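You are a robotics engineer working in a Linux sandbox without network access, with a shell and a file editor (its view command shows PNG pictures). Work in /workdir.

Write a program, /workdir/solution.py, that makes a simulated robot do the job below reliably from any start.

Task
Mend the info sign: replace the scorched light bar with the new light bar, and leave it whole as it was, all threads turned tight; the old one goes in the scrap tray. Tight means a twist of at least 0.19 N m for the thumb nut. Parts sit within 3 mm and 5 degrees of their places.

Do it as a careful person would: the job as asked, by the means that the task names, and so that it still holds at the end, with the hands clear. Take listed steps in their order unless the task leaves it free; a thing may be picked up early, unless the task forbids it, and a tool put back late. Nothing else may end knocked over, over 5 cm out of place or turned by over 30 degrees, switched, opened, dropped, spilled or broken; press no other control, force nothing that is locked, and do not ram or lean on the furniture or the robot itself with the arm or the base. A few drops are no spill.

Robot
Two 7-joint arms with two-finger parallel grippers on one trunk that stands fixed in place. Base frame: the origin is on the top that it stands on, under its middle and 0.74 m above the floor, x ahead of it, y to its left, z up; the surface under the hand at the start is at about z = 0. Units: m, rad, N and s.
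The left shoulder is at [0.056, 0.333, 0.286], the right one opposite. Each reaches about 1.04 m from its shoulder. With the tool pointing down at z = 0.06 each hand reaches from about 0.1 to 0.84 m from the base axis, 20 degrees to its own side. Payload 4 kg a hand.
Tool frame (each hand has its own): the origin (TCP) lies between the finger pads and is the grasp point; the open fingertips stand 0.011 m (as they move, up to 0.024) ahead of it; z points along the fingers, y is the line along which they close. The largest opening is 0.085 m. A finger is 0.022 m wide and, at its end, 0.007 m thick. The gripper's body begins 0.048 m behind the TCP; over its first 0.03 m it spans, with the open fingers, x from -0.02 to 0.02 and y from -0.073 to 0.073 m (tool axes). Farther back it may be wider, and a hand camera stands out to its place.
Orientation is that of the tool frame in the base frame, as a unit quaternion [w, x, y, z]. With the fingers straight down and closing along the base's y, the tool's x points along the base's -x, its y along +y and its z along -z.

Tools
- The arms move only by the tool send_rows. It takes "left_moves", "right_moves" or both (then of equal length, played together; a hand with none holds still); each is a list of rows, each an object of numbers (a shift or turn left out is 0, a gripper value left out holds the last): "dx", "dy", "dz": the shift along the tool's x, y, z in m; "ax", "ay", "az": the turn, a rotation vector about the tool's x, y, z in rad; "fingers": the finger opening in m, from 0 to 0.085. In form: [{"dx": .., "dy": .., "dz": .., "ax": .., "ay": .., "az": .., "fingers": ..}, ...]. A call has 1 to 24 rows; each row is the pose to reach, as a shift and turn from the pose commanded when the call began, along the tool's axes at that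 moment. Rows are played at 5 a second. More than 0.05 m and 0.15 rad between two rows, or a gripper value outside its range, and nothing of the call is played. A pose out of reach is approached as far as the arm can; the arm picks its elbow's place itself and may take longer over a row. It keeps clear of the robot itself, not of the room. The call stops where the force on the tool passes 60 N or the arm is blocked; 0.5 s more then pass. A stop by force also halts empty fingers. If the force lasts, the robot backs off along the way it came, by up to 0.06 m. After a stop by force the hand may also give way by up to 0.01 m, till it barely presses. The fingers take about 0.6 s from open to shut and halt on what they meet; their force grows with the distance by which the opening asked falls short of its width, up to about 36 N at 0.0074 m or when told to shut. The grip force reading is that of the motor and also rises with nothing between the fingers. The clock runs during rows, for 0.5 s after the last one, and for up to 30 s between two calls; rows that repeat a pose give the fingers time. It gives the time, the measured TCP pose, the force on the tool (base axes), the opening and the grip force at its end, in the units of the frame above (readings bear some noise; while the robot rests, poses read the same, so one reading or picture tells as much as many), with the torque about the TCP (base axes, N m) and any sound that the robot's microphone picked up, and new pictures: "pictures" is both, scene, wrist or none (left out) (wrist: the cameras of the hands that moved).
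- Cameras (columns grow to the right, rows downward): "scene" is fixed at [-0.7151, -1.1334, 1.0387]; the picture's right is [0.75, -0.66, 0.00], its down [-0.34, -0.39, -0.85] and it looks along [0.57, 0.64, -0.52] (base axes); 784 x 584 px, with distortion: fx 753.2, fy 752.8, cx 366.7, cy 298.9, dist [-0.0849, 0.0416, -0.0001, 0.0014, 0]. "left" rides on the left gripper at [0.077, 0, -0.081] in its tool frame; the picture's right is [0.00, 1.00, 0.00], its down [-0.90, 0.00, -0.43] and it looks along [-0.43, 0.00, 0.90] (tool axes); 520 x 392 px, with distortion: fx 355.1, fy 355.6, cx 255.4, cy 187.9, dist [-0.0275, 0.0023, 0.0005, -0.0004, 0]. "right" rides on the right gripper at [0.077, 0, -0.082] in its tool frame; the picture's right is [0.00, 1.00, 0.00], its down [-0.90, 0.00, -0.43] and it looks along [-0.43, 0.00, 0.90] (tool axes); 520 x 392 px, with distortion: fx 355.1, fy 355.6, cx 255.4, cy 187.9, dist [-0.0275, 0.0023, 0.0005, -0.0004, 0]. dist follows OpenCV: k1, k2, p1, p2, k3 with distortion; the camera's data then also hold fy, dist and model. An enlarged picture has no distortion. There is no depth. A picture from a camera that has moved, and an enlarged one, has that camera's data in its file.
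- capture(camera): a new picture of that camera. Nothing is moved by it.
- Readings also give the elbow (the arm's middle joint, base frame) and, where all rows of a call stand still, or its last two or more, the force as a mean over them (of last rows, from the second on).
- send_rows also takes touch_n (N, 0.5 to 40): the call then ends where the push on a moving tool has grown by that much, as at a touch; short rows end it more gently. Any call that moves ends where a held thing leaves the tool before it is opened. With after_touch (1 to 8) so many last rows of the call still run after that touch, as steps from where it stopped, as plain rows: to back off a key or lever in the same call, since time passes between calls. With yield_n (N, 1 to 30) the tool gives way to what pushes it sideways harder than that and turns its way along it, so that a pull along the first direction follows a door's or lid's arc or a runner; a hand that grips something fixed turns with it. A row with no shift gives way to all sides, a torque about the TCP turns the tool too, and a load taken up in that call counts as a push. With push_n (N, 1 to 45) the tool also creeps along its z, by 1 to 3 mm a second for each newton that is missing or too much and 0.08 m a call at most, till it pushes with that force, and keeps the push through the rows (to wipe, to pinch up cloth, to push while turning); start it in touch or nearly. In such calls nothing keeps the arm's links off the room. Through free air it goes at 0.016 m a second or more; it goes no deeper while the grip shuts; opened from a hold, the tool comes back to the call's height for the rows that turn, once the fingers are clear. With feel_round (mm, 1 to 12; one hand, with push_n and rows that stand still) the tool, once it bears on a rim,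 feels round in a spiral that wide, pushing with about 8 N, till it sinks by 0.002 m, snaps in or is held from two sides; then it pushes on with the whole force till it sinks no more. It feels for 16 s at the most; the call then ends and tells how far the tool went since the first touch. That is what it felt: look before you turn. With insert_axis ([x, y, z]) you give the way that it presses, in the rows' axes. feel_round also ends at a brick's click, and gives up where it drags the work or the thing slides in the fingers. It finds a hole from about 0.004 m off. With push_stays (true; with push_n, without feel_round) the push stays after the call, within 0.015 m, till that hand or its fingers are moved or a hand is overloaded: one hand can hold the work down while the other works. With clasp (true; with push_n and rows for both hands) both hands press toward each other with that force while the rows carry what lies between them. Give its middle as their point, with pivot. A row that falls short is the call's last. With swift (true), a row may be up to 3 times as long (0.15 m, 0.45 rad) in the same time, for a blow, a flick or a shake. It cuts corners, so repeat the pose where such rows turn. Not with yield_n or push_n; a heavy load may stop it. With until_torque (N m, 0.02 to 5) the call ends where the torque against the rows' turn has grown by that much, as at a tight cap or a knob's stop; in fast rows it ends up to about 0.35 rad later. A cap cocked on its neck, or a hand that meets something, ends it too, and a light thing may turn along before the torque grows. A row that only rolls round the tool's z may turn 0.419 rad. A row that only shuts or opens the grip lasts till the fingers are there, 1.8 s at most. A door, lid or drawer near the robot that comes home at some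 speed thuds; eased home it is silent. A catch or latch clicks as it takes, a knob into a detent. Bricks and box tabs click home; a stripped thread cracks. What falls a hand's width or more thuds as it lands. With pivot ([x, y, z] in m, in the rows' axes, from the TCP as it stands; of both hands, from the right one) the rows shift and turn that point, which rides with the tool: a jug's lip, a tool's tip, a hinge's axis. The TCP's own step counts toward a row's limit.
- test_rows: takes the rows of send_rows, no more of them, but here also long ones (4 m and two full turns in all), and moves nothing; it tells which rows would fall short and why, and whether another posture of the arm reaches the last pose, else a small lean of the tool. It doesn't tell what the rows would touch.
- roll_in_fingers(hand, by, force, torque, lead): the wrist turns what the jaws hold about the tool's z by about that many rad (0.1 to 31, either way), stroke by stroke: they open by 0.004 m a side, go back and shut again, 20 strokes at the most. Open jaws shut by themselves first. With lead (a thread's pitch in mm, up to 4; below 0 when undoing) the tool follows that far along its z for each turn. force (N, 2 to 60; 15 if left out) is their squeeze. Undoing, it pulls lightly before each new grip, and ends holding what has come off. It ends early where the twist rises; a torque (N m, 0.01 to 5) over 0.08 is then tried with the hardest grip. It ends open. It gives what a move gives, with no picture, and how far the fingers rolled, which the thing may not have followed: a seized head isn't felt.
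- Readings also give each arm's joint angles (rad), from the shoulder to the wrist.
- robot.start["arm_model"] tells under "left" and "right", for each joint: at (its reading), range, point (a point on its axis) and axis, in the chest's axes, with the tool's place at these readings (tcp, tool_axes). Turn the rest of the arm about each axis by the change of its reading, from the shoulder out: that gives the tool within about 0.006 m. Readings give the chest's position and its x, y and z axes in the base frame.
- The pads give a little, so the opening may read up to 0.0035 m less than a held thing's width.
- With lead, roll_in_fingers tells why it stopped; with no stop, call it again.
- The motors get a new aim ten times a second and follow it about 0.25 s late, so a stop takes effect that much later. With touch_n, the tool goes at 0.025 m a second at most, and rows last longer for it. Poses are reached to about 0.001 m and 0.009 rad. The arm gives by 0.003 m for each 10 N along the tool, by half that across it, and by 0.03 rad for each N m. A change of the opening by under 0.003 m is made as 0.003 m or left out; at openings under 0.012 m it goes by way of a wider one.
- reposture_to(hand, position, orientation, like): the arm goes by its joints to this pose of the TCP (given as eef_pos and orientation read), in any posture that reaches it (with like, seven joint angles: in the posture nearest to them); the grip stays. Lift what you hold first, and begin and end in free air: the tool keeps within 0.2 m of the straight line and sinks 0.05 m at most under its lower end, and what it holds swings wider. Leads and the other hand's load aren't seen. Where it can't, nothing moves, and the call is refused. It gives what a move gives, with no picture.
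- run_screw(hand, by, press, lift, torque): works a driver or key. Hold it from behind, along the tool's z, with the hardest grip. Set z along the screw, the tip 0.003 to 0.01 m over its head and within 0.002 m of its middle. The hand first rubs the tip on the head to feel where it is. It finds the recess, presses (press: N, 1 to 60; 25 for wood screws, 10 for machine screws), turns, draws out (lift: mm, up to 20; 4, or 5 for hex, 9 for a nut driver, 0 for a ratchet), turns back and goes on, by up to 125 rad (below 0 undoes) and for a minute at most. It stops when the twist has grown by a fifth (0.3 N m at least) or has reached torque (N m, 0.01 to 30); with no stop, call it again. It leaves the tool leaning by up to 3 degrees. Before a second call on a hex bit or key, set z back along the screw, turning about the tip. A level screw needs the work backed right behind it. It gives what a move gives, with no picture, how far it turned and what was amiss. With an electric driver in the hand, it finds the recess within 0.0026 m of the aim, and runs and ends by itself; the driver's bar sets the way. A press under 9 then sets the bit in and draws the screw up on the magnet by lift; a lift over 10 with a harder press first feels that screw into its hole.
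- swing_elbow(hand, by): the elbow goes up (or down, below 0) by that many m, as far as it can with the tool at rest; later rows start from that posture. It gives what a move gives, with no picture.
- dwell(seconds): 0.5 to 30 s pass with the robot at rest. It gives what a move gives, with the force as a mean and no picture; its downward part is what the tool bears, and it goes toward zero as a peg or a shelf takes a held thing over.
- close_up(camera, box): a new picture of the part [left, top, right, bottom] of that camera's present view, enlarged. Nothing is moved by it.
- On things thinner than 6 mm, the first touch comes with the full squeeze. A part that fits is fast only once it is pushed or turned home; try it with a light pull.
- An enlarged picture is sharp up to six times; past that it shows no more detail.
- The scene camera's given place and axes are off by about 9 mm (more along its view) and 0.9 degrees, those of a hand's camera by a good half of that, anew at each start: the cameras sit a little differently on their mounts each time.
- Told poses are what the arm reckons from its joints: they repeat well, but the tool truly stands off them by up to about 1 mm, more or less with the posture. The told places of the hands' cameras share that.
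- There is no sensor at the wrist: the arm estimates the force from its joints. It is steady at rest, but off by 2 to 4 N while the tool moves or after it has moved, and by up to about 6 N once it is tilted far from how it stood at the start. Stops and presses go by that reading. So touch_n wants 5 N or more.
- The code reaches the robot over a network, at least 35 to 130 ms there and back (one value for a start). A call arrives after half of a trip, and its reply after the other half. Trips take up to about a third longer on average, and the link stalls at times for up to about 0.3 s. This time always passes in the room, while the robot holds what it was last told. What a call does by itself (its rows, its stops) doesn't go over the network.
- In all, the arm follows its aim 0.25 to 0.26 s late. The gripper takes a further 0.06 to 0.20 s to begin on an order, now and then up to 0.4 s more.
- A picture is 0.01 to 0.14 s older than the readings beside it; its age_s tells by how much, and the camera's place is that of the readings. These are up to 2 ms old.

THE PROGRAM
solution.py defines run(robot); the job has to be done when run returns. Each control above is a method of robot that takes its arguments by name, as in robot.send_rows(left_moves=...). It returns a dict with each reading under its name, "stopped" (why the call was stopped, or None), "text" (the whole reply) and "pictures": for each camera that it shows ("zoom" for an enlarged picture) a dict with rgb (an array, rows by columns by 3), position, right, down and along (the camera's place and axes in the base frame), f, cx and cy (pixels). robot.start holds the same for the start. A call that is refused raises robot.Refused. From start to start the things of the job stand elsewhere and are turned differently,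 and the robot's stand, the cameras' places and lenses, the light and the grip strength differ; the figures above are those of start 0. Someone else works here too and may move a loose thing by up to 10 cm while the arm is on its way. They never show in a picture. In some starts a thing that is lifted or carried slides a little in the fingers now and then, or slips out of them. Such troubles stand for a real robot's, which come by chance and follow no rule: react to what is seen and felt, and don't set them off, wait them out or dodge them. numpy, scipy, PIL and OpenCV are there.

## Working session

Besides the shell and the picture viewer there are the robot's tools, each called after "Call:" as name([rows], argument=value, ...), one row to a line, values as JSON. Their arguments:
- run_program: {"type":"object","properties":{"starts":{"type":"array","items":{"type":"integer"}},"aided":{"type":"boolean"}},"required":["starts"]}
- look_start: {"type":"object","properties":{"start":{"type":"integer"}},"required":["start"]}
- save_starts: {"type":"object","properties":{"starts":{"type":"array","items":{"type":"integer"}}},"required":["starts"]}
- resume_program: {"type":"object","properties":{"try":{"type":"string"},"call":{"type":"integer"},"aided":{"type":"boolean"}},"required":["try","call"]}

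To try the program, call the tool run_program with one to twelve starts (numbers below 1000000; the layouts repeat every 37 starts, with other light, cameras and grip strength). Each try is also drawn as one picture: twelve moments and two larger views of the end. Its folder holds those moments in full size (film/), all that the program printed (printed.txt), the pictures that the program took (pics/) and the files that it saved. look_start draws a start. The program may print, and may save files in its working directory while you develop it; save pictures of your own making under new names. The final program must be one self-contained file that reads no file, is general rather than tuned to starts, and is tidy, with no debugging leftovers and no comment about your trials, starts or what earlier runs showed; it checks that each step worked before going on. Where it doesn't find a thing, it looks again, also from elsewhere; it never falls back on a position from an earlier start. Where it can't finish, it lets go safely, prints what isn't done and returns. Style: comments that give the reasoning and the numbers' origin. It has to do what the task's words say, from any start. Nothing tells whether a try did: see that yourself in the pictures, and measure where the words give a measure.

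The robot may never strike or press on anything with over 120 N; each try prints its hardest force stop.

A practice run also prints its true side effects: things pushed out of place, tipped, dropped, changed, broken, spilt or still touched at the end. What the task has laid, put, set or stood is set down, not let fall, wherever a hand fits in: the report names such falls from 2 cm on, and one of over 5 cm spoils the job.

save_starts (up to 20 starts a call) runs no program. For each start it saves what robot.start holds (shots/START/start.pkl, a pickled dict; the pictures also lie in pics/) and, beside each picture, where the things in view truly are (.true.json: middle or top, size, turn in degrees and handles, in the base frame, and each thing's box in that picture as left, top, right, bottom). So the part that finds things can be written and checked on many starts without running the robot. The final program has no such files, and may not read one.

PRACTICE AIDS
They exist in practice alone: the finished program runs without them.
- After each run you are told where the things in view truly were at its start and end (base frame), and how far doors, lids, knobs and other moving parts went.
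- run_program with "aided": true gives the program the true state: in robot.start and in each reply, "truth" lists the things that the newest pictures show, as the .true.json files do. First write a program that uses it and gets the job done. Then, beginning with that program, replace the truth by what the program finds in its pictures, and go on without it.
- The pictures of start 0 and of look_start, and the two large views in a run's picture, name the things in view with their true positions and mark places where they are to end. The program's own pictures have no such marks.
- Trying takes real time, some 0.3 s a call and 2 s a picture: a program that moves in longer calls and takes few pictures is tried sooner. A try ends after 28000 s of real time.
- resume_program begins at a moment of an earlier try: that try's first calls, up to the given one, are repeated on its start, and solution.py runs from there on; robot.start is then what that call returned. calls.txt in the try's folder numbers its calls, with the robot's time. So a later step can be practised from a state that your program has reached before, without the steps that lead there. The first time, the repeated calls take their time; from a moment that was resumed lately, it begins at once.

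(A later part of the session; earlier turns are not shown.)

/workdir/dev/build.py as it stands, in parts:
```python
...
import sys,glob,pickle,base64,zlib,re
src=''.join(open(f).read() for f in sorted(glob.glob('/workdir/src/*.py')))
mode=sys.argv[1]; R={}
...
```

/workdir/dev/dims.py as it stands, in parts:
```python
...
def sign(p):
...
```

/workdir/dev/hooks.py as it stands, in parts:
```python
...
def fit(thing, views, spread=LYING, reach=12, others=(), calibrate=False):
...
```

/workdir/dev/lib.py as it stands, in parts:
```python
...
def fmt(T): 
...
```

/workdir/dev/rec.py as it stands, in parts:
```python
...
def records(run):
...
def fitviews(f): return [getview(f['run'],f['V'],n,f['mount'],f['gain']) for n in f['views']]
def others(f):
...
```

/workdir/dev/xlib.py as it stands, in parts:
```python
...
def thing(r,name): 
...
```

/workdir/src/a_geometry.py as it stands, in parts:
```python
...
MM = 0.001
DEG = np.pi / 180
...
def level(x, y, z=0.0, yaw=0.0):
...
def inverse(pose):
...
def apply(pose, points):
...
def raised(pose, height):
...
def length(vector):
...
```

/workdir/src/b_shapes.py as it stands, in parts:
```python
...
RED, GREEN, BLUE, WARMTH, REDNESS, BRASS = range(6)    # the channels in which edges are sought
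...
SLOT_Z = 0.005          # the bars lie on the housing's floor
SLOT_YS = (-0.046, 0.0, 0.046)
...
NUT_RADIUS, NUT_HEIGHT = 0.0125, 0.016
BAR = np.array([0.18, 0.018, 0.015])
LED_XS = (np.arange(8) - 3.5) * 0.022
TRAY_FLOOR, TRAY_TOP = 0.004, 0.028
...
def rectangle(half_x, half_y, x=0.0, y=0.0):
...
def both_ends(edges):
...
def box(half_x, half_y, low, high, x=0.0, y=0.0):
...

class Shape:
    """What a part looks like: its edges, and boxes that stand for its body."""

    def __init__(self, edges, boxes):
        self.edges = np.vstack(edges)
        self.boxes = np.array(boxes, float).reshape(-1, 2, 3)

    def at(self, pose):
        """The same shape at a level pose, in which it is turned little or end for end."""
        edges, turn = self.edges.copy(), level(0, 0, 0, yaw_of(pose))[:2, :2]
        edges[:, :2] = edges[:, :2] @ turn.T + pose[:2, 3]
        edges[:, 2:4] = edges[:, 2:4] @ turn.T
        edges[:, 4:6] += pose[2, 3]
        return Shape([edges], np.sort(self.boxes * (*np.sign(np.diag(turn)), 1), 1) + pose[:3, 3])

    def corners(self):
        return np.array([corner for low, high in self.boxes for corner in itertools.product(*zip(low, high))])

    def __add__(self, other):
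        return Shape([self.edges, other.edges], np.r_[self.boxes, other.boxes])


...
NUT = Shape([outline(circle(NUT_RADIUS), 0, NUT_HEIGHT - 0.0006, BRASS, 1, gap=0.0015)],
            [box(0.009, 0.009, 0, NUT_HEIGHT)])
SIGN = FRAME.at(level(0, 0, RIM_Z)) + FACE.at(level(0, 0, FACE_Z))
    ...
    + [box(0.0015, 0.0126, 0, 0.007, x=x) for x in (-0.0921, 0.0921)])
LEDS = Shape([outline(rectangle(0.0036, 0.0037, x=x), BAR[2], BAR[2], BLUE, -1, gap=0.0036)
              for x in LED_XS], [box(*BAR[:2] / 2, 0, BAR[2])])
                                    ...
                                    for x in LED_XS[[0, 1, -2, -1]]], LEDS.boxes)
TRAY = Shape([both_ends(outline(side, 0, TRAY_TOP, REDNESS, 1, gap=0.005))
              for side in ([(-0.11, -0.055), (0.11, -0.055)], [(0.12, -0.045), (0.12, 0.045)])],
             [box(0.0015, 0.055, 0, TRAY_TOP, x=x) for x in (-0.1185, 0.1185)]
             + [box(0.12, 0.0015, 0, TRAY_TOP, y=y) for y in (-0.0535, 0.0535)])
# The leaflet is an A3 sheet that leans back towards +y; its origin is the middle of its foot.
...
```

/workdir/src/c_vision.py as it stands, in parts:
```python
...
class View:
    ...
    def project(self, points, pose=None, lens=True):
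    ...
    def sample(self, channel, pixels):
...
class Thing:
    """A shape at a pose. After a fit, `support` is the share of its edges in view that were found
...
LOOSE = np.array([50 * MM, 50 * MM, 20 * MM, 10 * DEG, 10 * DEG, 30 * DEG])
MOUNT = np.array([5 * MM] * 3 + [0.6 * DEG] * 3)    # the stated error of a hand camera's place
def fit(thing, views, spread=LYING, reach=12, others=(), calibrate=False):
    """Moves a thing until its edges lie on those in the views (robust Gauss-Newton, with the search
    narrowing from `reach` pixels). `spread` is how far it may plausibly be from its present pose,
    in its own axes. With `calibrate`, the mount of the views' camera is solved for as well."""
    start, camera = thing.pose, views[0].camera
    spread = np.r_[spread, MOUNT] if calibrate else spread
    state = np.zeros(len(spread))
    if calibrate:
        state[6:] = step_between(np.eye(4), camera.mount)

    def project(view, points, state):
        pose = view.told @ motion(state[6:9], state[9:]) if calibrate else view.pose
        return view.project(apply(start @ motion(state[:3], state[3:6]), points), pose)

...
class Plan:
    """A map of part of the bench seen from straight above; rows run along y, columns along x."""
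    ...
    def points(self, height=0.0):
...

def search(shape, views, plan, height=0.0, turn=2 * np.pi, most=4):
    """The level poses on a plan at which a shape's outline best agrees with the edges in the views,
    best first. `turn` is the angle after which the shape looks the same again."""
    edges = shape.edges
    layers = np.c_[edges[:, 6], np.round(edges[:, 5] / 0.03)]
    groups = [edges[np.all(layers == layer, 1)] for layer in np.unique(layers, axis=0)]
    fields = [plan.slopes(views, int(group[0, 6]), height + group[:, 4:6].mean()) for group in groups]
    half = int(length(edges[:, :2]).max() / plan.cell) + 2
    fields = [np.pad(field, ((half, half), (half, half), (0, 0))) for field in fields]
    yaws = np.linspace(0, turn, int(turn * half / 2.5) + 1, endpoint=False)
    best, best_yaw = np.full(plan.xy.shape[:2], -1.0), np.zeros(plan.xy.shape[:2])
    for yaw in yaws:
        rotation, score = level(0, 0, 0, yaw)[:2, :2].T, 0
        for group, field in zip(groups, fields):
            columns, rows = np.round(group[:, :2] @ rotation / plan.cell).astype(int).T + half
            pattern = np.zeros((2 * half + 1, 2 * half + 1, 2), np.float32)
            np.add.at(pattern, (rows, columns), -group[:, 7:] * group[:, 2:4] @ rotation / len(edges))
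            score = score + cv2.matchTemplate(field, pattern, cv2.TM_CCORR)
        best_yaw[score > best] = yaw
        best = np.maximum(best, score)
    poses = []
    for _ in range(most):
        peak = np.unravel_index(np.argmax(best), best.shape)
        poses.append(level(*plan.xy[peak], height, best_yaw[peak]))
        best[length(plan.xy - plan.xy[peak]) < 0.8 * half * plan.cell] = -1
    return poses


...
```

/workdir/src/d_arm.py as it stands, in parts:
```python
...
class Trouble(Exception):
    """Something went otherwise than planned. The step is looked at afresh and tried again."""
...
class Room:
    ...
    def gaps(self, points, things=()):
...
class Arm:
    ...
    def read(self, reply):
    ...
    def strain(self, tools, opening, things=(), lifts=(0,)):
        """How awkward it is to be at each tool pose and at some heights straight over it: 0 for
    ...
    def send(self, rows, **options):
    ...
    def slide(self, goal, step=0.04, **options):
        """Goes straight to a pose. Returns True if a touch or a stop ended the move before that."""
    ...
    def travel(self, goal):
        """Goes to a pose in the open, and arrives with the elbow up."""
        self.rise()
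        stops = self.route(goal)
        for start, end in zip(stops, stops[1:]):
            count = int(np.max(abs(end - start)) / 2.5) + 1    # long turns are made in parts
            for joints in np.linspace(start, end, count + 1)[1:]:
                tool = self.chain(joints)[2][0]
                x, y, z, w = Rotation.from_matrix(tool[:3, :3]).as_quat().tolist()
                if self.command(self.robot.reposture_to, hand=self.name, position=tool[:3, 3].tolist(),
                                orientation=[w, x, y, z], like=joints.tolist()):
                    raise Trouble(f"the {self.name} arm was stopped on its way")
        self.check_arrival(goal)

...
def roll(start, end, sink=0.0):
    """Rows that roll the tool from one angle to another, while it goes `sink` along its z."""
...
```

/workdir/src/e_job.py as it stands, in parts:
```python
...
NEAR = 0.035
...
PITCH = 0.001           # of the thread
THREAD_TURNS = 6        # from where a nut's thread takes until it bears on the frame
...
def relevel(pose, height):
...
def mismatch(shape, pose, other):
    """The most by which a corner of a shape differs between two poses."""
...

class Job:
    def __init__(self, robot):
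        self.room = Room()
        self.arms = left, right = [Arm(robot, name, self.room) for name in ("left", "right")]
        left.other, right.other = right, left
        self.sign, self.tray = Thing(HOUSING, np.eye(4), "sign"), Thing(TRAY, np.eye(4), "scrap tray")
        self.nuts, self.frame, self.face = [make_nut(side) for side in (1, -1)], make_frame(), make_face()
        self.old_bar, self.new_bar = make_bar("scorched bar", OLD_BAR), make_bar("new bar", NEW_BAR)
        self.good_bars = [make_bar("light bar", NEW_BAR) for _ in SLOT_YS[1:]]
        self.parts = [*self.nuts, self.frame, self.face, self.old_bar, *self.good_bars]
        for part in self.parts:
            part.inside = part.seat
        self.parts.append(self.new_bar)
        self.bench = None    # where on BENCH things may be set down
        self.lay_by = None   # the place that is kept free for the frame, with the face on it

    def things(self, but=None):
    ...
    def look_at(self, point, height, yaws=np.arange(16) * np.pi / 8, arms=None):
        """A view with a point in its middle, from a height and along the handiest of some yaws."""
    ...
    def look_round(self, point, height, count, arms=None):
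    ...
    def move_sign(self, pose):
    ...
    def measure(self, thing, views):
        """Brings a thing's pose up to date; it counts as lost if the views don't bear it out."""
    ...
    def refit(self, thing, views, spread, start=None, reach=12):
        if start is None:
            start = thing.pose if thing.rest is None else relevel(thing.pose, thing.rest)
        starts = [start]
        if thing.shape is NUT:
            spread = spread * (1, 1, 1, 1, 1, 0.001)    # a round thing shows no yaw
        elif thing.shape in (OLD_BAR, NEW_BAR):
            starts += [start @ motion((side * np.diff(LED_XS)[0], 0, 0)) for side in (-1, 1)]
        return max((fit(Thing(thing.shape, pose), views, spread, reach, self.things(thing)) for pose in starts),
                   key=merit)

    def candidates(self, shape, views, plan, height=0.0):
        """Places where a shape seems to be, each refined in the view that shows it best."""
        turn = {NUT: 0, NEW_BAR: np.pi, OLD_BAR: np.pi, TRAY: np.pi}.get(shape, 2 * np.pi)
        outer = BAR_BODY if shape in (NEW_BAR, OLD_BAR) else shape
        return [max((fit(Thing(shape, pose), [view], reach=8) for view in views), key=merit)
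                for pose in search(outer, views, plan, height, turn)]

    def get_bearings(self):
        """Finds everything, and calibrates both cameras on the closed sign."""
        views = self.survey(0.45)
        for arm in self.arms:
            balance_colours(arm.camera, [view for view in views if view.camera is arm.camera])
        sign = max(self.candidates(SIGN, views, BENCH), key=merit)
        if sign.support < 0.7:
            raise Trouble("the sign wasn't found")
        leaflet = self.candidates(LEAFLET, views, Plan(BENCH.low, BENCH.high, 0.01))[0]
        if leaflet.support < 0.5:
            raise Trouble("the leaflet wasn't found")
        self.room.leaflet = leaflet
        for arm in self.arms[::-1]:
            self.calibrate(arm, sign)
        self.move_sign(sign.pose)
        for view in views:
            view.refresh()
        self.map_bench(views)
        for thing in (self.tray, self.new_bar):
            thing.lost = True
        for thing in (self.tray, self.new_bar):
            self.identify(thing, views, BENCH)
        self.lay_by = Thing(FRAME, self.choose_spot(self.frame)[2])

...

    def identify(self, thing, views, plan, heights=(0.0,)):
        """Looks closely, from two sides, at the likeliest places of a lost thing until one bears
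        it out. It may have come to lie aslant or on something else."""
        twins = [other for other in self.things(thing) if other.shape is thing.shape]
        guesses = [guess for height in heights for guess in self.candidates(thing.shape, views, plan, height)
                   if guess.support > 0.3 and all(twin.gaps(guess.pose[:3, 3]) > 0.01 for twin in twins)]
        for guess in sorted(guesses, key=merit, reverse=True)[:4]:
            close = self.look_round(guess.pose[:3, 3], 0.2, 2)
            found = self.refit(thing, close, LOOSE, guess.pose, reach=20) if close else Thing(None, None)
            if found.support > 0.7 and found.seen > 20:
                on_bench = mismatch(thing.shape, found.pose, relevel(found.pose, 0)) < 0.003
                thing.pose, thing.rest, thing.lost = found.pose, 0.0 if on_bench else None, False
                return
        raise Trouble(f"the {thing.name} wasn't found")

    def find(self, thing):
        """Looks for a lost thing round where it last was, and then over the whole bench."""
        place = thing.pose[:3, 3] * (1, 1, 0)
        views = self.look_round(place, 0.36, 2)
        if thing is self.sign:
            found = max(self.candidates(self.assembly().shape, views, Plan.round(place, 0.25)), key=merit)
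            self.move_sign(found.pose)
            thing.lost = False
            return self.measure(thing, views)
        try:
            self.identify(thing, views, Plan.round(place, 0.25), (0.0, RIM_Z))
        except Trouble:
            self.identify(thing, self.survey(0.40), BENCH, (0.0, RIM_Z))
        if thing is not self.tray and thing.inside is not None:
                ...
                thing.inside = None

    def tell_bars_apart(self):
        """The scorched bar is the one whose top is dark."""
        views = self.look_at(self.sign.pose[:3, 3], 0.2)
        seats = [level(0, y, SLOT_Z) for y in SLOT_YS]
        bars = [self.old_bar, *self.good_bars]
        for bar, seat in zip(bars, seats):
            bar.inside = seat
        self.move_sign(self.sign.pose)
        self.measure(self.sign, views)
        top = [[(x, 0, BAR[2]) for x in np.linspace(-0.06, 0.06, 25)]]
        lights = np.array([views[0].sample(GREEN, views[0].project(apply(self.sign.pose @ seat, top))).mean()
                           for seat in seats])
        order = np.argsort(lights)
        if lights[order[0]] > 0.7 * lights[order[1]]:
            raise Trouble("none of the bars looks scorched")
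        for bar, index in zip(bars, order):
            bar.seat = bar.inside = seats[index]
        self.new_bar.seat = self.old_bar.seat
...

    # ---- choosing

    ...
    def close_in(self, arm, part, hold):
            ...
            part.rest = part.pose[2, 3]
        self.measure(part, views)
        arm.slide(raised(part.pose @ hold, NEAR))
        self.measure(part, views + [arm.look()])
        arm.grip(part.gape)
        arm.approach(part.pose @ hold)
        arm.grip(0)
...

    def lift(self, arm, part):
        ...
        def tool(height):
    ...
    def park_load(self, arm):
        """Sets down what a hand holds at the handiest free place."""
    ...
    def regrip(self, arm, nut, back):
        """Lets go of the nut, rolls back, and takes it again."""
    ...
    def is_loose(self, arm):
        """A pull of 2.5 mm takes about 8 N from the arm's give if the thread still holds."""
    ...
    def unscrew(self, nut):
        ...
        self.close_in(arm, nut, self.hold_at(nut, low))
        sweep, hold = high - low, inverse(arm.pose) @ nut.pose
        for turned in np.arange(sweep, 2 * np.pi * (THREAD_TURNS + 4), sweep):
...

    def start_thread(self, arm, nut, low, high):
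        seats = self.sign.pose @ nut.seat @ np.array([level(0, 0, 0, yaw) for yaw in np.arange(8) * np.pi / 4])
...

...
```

View /workdir/dev/m.jpg

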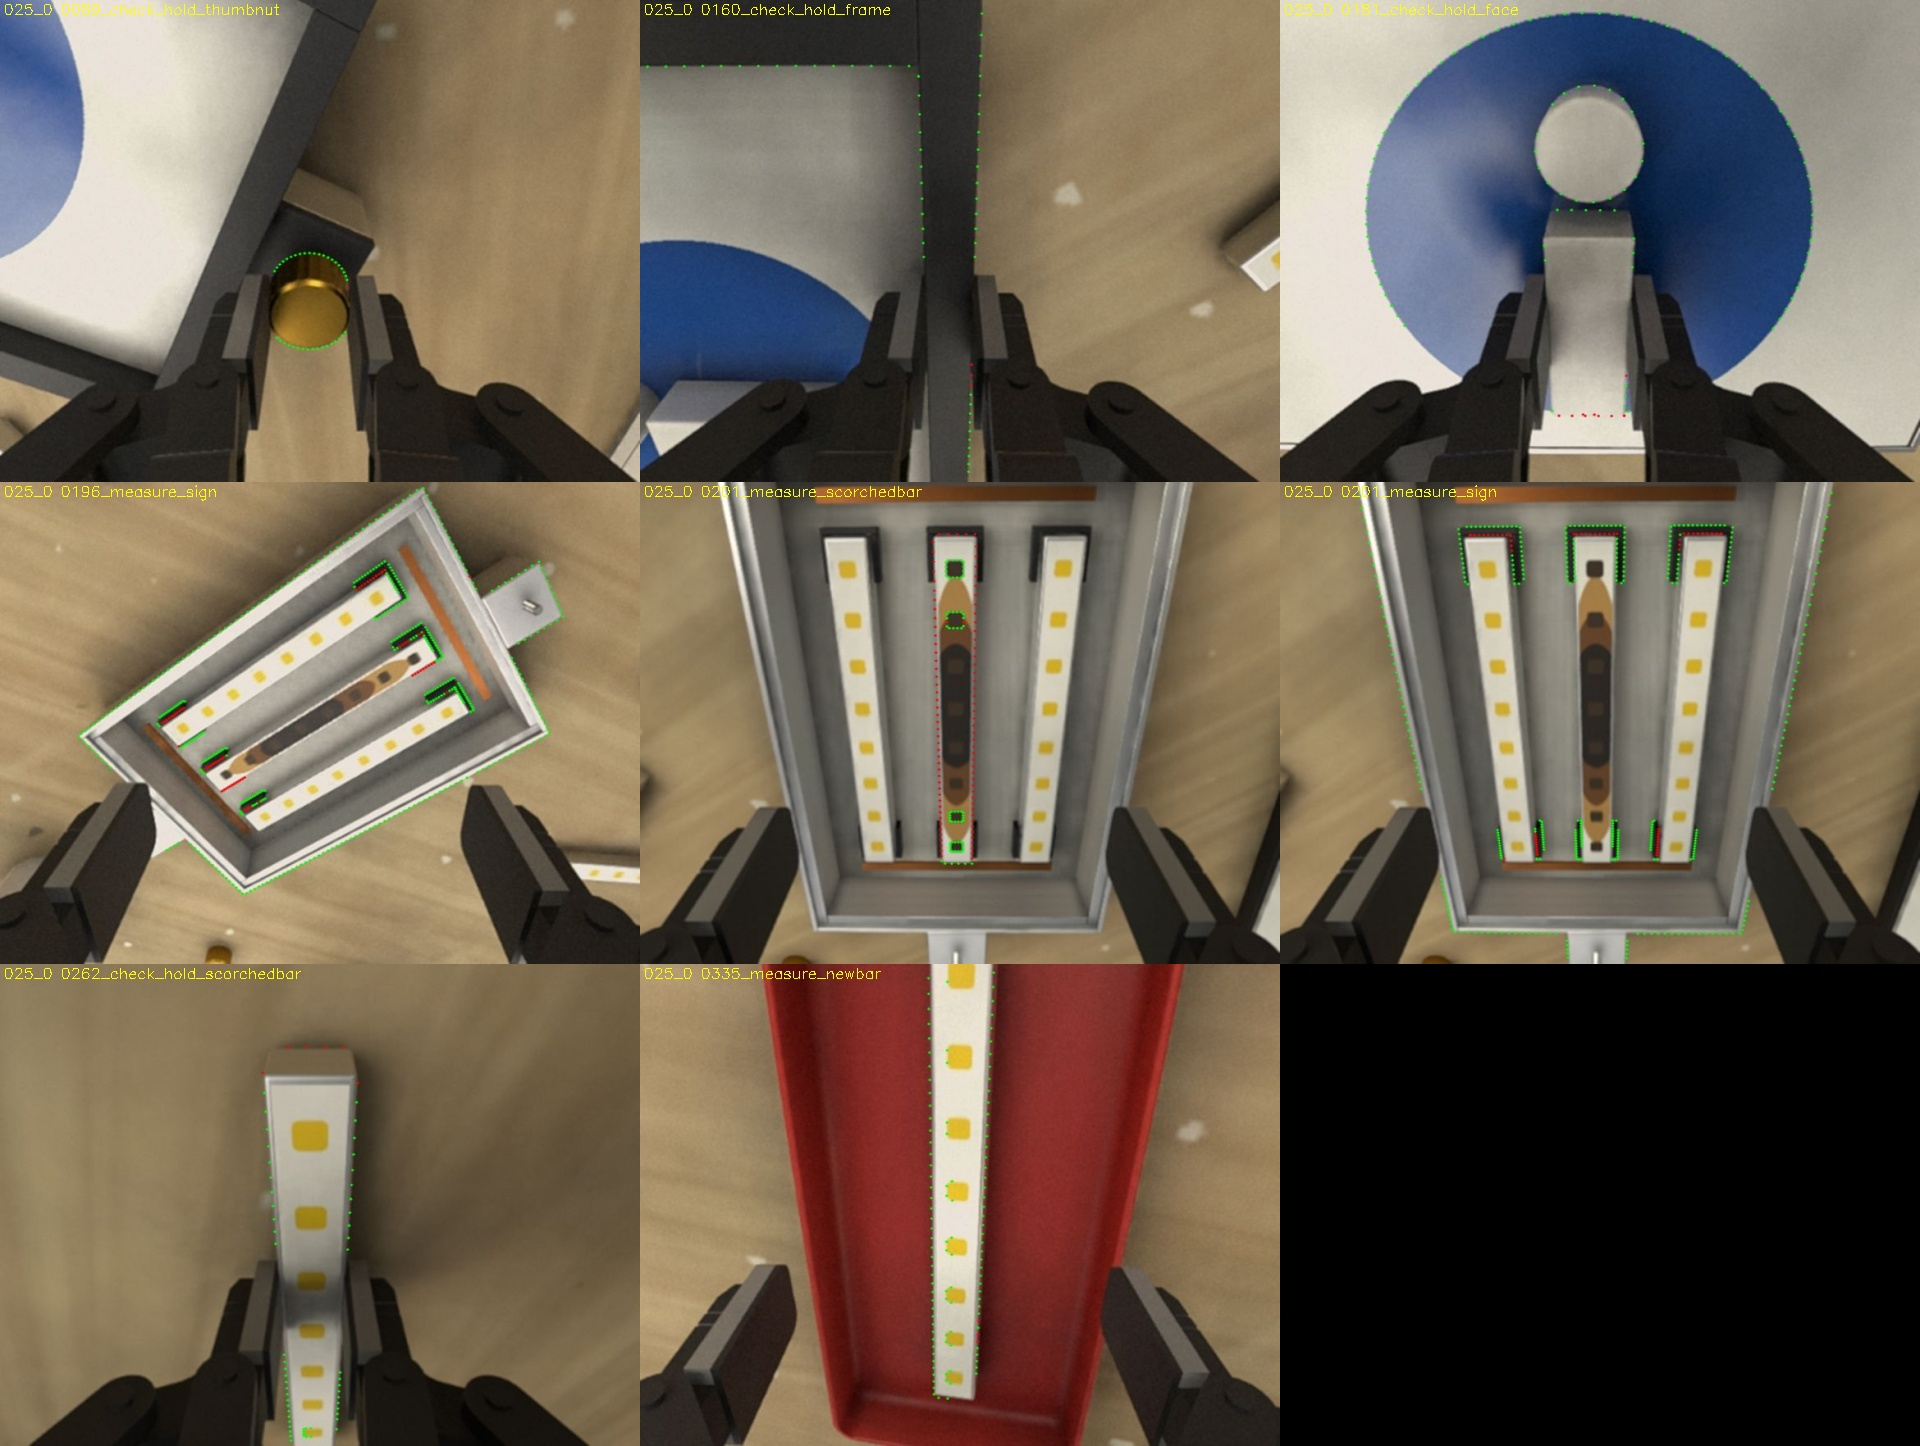

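```bash
cd /workdir && cat > dev/t7.py <<'EOF'
from rec import *
rows=[]
for run,tag in (('025_start0','scorched bar'),('025_start3','scorched bar'),('025_start0','new bar')):
    V,F=records(run)
    for f in F:
        if f['name']==tag and (f['support']>0.3):
            v=fitviews(f)[-1]
            P=Plan((-0.1,-0.016),(0.1,0.016),0.000125); px=v.project(apply(f['pose'],P.points(0.015))).astype(np.float32)
            im=cv2.remap(v.rgb*v.camera.gain,px,None,cv2.INTER_CUBIC); im=np.clip(im*255,0,255).astype(np.uint8)
            for x in range(-100,101,10): cv2.line(im,(800+8*x,0),(800+8*x,14),(255,0,0),1)
            for y in (-9,9): cv2.line(im,(0,128+8*y),(60,128+8*y),(255,0,0),1)
            cv2.putText(im,f'{run} {v.n}',(10,250),0,0.6,(0,255,0),1); rows.append(im)
print(len(rows)); cv2.imwrite('dev/m.jpg',np.vstack([rows[i] for i in (0,2,3,5,6,7,9)])[:,:,::-1])
EOF
python dev/t7.py
```

```text
10
```

View /workdir/dev/m.jpg

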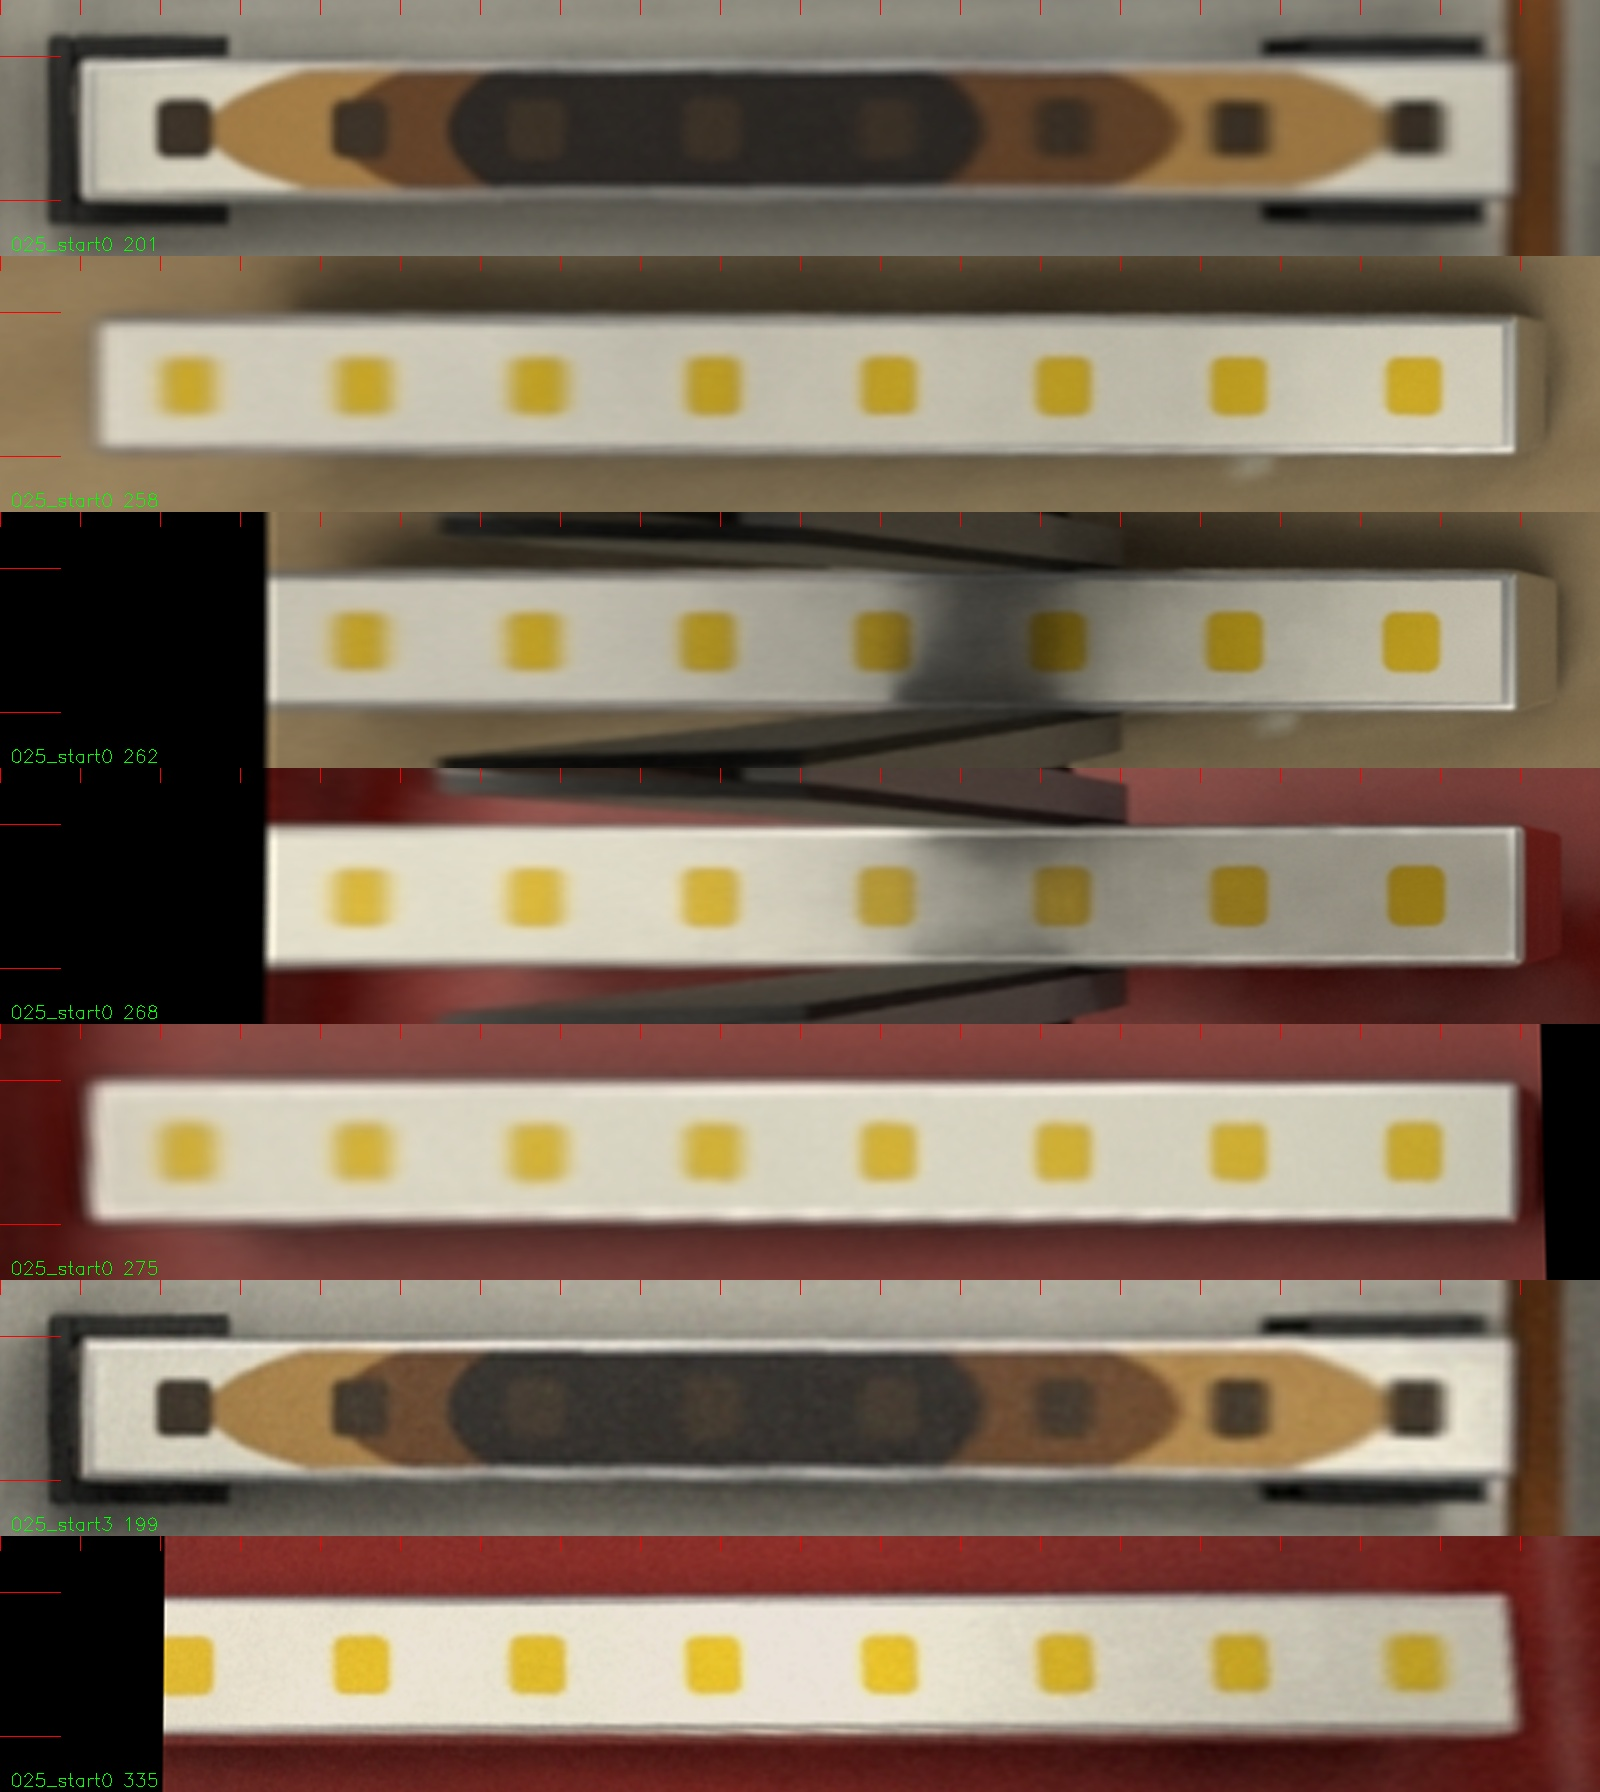

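```bash
cd /workdir && cat > dev/ed.py <<'EOF'
def sub(f,a,b,n=1):
    f='/workdir/src/'+{'a':'a_geometry','b':'b_shapes','c':'c_vision','d':'d_arm','e':'e_job'}[f]+'.py' if len(f)==1 else f
    s=open(f).read(); assert s.count(a)>=1,(f,a); assert n==0 or s.count(a)==1,('ambiguous',f,a); open(f,'w').write(s.replace(a,b))
def between(f,a,b,new):
    f='/workdir/src/'+{'a':'a_geometry','b':'b_shapes','c':'c_vision','d':'d_arm','e':'e_job'}[f]+'.py' if len(f)==1 else f
    s=open(f).read(); i=s.index(a); j=s.index(b,i+1) if b else len(s); open(f,'w').write(s[:i]+new+s[j:])
EOF
python - <<'EOF'
import sys; sys.path.insert(0,'dev')
from ed import *
between('b','class Shape:','    def at(','''class Shape:
    """What a part looks like: its edges, and boxes that stand for its body. `turn` is the angle
    after which it looks the same again. `freedom` holds a fit back in those of the six directions
    that its edges tell badly."""

    def __init__(self, edges, boxes, turn=2 * np.pi, freedom=(1, 1, 1, 1, 1, 1)):
        self.edges = np.vstack(edges)
        self.boxes = np.array(boxes, float).reshape(-1, 2, 3)
        self.turn, self.freedom = turn, np.array(freedom)

''')
sub('b','''            [box(0.009, 0.009, 0, NUT_HEIGHT)])''','''            [box(0.009, 0.009, 0, NUT_HEIGHT)], turn=0, freedom=(1, 1, 0.25, 0.1, 0.1, 0.001))''')
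between('b','LEDS = Shape(','TRAY = Shape(','''# A bar's walls mirror their surroundings, but its white top stands out everywhere.
bar_outline = functools.partial(outline, low=BAR[2], high=BAR[2], channel=BLUE)
bar_shape = functools.partial(Shape, boxes=[box(*BAR[:2] / 2, 0, BAR[2])], turn=np.pi, freedom=(1, 1, 1, 0.05, 1, 1))
NEW_BAR = bar_shape([bar_outline(rectangle(0.0894, 0.0084), sign=1, gap=0.006)]
                    + [bar_outline(rectangle(0.0036, 0.0037, x=x), sign=-1, gap=0.0036) for x in LED_XS])
# Of the scorched bar only the ends are white, each with a dead diode; the burn lies between them.
OLD_BAR = bar_shape([both_ends(np.vstack([
    bar_outline([(0.066, -0.0084), (0.0894, -0.0084), (0.0894, 0.0084), (0.066, 0.0084)], sign=1),
    bar_outline([(0.075, -0.0037), (0.0806, -0.0037), (0.0806, 0.0037), (0.075, 0.0037)], sign=-1, gap=0.002),
    bar_outline([(-0.072, -0.002), (-0.067, -0.0052), (-0.061, -0.0072),
                 (0.061, -0.0072), (0.067, -0.0052), (0.072, -0.002)], sign=-1)]))])
''')
sub('b','''             + [box(0.12, 0.0015, 0, TRAY_TOP, y=y) for y in (-0.0535, 0.0535)])''','''             + [box(0.12, 0.0015, 0, TRAY_TOP, y=y) for y in (-0.0535, 0.0535)],
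             turn=np.pi, freedom=(1, 1, 0.005, 0.005, 0.005, 1))''')
sub('c','''    spread = np.r_[spread, MOUNT] if calibrate else spread''','''    spread = np.r_[spread * thing.shape.freedom, MOUNT if calibrate else []]''')
sub('c','''def search(shape, views, plan, height=0.0, turn=2 * np.pi, most=4):''','''def search(shape, views, plan, height=0.0, most=4):''')
sub('c','''    best first. `turn` is the angle after which the shape looks the same again."""''','''    best first."""''')
sub('c','''np.linspace(0, turn, int(turn * half / 2.5) + 1, endpoint=False)''','''np.linspace(0, shape.turn, int(shape.turn * half / 2.5) + 1, endpoint=False)''')
sub('e','''        if thing.shape is NUT:
            spread = spread * (1, 1, 1, 1, 1, 0.001)    # a round thing shows no yaw
        elif thing.shape in (OLD_BAR, NEW_BAR):
''','''        if thing.shape is NEW_BAR:    # it may have caught on the wrong diodes
''')
between('e','        turn = {NUT: 0','    def get_bearings','''        return [max((fit(Thing(shape, pose), [view], reach=8) for view in views), key=merit)
                for pose in search(shape, views, plan, height)]

''')
sub('d','''            count = int(np.max(abs(end - start)) / 2.5) + 1    # long turns are made in parts''',
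'''            # Wide swings are made in parts, or the tool would stray too far from the straight line.
            count = int(np.max(abs(end - start) / (1.2, 1.2, 2.5, 2.5, 2.5, 2.5, 2.5))) + 1''')
EOF
cat > dev/t8.py <<'EOF'
from rec import *
ims=[]
for run in ('025_start0','025_start3'):
    V,F=records(run)
    for f in F:
        if 'bar' in f['name'] and f['support']>0.3:
            vs=fitviews(f); o=[]
            for sh in (OLD_BAR,NEW_BAR):
                t=fit(Thing(sh,f['pose']),vs,f['spread'],others=others(f)); o.append('%s s%.2f n%d'%(fmt(t.pose),t.support,t.seen))
            print(run,f['views'],f['tag'],*o)
        if 'nut' in f['name'] and f['tag']=='check_hold':
            vs=fitviews(f); v=vs[0]; tr=[t for t in v.truth['things'] if 'nut' in t['name']] if isinstance(v.truth,dict) else [t for t in v.truth if 'nut' in t['name']]
            tr=min(tr,key=lambda t:length(t['centre']-v.tool[:3,3])); start=level(*v.tool[:2,3],tr['foot_top_z'][0])
            t=fit(Thing(NUT,start),vs,np.array([3*MM,3*MM,1.5*MM,.5*DEG,.5*DEG,.5*DEG]),others=others(f)); print(run,v.n,'nut',fmt(start),fmt(t.pose),t.support,tr['centre'], apply(inverse(v.tool),t.pose[:3,3])*1000)
EOF
python dev/t8.py
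```

```text
025_start0 89 nut (445.6 110.0 54.0 | 0.00 -0.00 0.00) (444.8 110.9 54.0 | -0.00 0.00 -0.00) 0.8055555555555556 [0.446, 0.11, 0.062] [ 0.64 -0.9  33.15]
025_start0 94 nut (440.7 -30.5 86.0 | 0.00 -0.00 0.00) (439.6 -28.8 86.1 | 0.00 -0.00 0.00) 1.0 [0.441, -0.03, 0.095] [-2.01 -0.93 33.69]
025_start0 96 nut (440.1 -31.6 12.0 | 0.00 -0.00 0.00) (439.7 -30.1 12.1 | 0.00 0.00 0.00) 1.0 [0.441, -0.031, 0.02] [-1.44 -0.95 33.79]
025_start0 136 nut (202.7 266.2 53.0 | 0.00 -0.00 0.00) (202.6 267.0 52.9 | 0.00 -0.00 0.00) 0.8648648648648649 [0.202, 0.266, 0.061] [ 0.65  0.29 33.4 ]
025_start0 141 nut (39.9 169.4 86.0 | 0.00 -0.00 0.00) (40.0 170.0 86.0 | -0.00 -0.00 0.00) 1.0 [0.04, 0.169, 0.094] [ 0.14  0.45 33.09]
025_start0 143 nut (40.0 169.2 11.0 | 0.00 -0.00 0.00) (40.3 170.1 11.1 | -0.00 -0.00 0.00) 1.0 [0.04, 0.169, 0.02] [ 0.19  1.06 33.37]
025_start0 [201] measure (324.4 189.2 5.4 | 0.00 -0.01 -32.32) s0.95 n118 (324.6 189.1 5.6 | 0.00 -0.01 -32.30) s0.71 n91
025_start0 [256] measure (279.3 -75.9 0.2 | -0.00 -0.03 106.66) s0.39 n25 (279.3 -76.0 0.2 | -0.00 -0.04 106.61) s0.97 n64
025_start0 [256, 258] measure (279.4 -75.8 -0.0 | -0.00 -0.08 106.75) s0.40 n49 (279.2 -76.0 0.1 | -0.00 -0.09 106.59) s0.97 n128
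025_start0 [262] check_hold (279.6 -74.8 0.7 | 0.13 -0.69 106.49) s0.33 n18 (279.7 -75.4 0.6 | 0.13 -0.18 106.56) s0.74 n50
025_start0 [266] check_hold (347.7 -390.6 83.8 | -6.26 -1.09 7.03) s0.51 n44 (348.0 -390.3 84.3 | -6.26 -1.27 6.95) s0.98 n95
025_start0 [268] check_hold (350.0 -392.9 15.3 | -6.43 -0.57 7.46) s0.56 n47 (350.4 -392.7 15.6 | -6.42 -0.78 7.43) s0.98 n94
025_start0 [273, 275] measure (350.6 -392.6 3.5 | -0.01 -0.04 7.51) s0.73 n181 (350.7 -392.5 3.7 | -0.01 -0.06 7.52) s1.00 n257
025_start0 [333] measure (389.5 -389.8 -8.7 | -8.06 9.12 7.14) s0.54 n19 (369.9 -391.2 2.8 | -8.07 2.53 7.32) s0.81 n65
025_start0 [333, 335] measure (349.6 -392.2 8.6 | -3.88 -4.36 7.79) s0.18 n38 (349.0 -392.8 4.1 | -3.86 0.18 7.39) s1.00 n217
025_start3 92 nut (322.1 -32.2 54.0 | 0.00 -0.00 0.00) (322.7 -31.4 54.0 | -0.00 0.00 0.00) 1.0 [0.322, -0.032, 0.062] [ 1.08  0.06 33.03]
025_start3 97 nut (360.0 -129.8 85.0 | 0.00 -0.00 0.00) (360.7 -128.7 85.1 | 0.00 -0.00 0.00) 1.0 [0.36, -0.13, 0.094] [ 0.13 -1.15 33.56]
025_start3 99 nut (358.4 -130.8 12.0 | 0.00 -0.00 0.00) (359.8 -130.4 12.0 | 0.00 0.00 0.00) 1.0 [0.359, -0.131, 0.02] [ 0.95 -0.78 32.58]
025_start3 135 nut (354.1 256.9 54.0 | 0.00 -0.00 0.00) (354.8 256.7 53.9 | 0.00 0.00 -0.00) 0.9230769230769231 [0.354, 0.257, 0.062] [-0.92 -0.1  32.98]
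025_start3 140 nut (258.7 329.4 86.0 | 0.00 -0.00 0.00) (259.4 329.5 86.0 | 0.00 -0.00 0.00) 1.0 [0.259, 0.33, 0.094] [-0.63 -0.47 32.98]
025_start3 142 nut (259.4 329.3 12.0 | 0.00 -0.00 0.00) (260.0 329.7 12.1 | 0.00 -0.00 0.00) 1.0 [0.259, 0.33, 0.02] [-0.67 -0.42 32.63]
025_start3 [199] measure (337.5 112.8 5.4 | -0.00 -0.01 -96.24) s0.98 n121 (337.4 112.8 5.5 | -0.00 -0.01 -96.26) s0.74 n95
```

```bash
cd /workdir && python - <<'EOF'
import sys; sys.path.insert(0,'dev')
from ed import *
between('e','    def identify(','    def find(','''    def identify(self, thing, views, plan, heights=(0.0,)):
        """Looks closely, from two sides, at the likeliest places of a lost thing until one bears
        it out. It may have come to lie aslant or on something else."""
        alike = [other for other in self.things(thing) if other.shape.size == thing.shape.size]

        def novel(guess):
            return all(other.gaps(guess.pose[:3, 3]) > 0.007 for other in alike)

        guesses = [guess for height in heights for guess in self.candidates(thing.shape, views, plan, height)
                   if guess.support > 0.3 and novel(guess)]
        for guess in sorted(guesses, key=merit, reverse=True)[:4]:
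            close = self.look_round(guess.pose[:3, 3], 0.2, 2)
            if not close:
                continue
            found = self.refit(thing, close, LOOSE, guess.pose, reach=20)
            if thing.shape in (OLD_BAR, NEW_BAR) and is_scorched(found.pose, close) != (thing.shape is OLD_BAR):
                continue
            if found.support > 0.7 and found.seen > 20 and novel(found):
                on_bench = mismatch(thing.shape, found.pose, relevel(found.pose, 0)) < 0.003
                thing.pose, thing.rest, thing.lost = found.pose, 0.0 if on_bench else None, False
                return
        raise Trouble(f"the {thing.name} wasn't found")

''')
sub('b','''        self.turn, self.freedom = turn, np.array(freedom)
''','''        self.turn, self.freedom = turn, np.array(freedom)
        self.size = tuple(self.boxes.ravel())
''')
sub('e','''class Job:
''','''def is_scorched(pose, views):
    """Whether the bar at a pose is dark along its middle: the burn has a quarter of the ends' light."""
    middle, ends = (np.median([view.sample(GREEN, view.project(apply(pose, [[(x, 0, BAR[2]) for x in xs]])))
                               for view in views]) for xs in (np.linspace(-0.03, 0.03, 13), (-0.085, 0.085)))
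    return middle < 0.5 * ends


class Job:
''')
between('e','    def tell_bars_apart','    # ---- choosing','''    def tell_bars_apart(self):
        views = self.look_at(self.sign.pose[:3, 3], 0.22)
        seats = [level(0, y, SLOT_Z) for y in SLOT_YS]
        bars = [self.old_bar, *self.good_bars]
        for bar, seat in zip(bars, seats):
            bar.inside = seat
        self.move_sign(self.sign.pose)
        self.measure(self.sign, views)
        scorched = [is_scorched(self.sign.pose @ seat, views) for seat in seats]
        if sum(scorched) != 1:
            raise Trouble("it isn't clear which bar is scorched")
        for bar, index in zip(bars, np.argsort(scorched)[::-1]):
            bar.seat = bar.inside = seats[index]
        self.new_bar.seat = self.old_bar.seat
        self.move_sign(self.sign.pose)

''')
sub('e','''        self.measure(part, views)
        arm.slide(raised(part.pose @ hold, NEAR))
''','''        self.measure(part, views)
        if not np.isfinite(arm.strain(part.pose @ hold, part.gape, lifts=(0, NEAR))[0]):
            raise Trouble(f"the {part.name} is out of the {arm.name} hand's reach")
        arm.slide(raised(part.pose @ hold, NEAR))
''')
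between('e','        sweep, hold = high - low','    def start_thread','''        sweep = high - low
        for turned in np.arange(sweep, 2 * np.pi * (THREAD_TURNS + 4), sweep):
            arm.send(roll(0, -sweep, -PITCH * sweep / (2 * np.pi)))
            hold = inverse(arm.pose) @ self.sign.pose @ raised(nut.seat, PITCH * THREAD_TURNS)
            if turned > 2 * np.pi * THREAD_TURNS and self.is_loose(arm):
                nut.pose = arm.pose @ hold
                self.lift(arm, nut)
                return self.park_load(arm)
            self.regrip(arm, nut, sweep)
        raise Trouble("the nut doesn't come off")

''')
EOF
grep -n "def rise" -A5 src/d_arm.py; python dev/build.py dev
```

```text
238:    def rise(self):
239-        lacking = self.room.lowest_flight() + 0.017 - self.lowest_point()
240-        if lacking > 0.005:
241-            self.slide(raised(self.pose, lacking))
242-
243-    def travel(self, goal):
1557 lines
```

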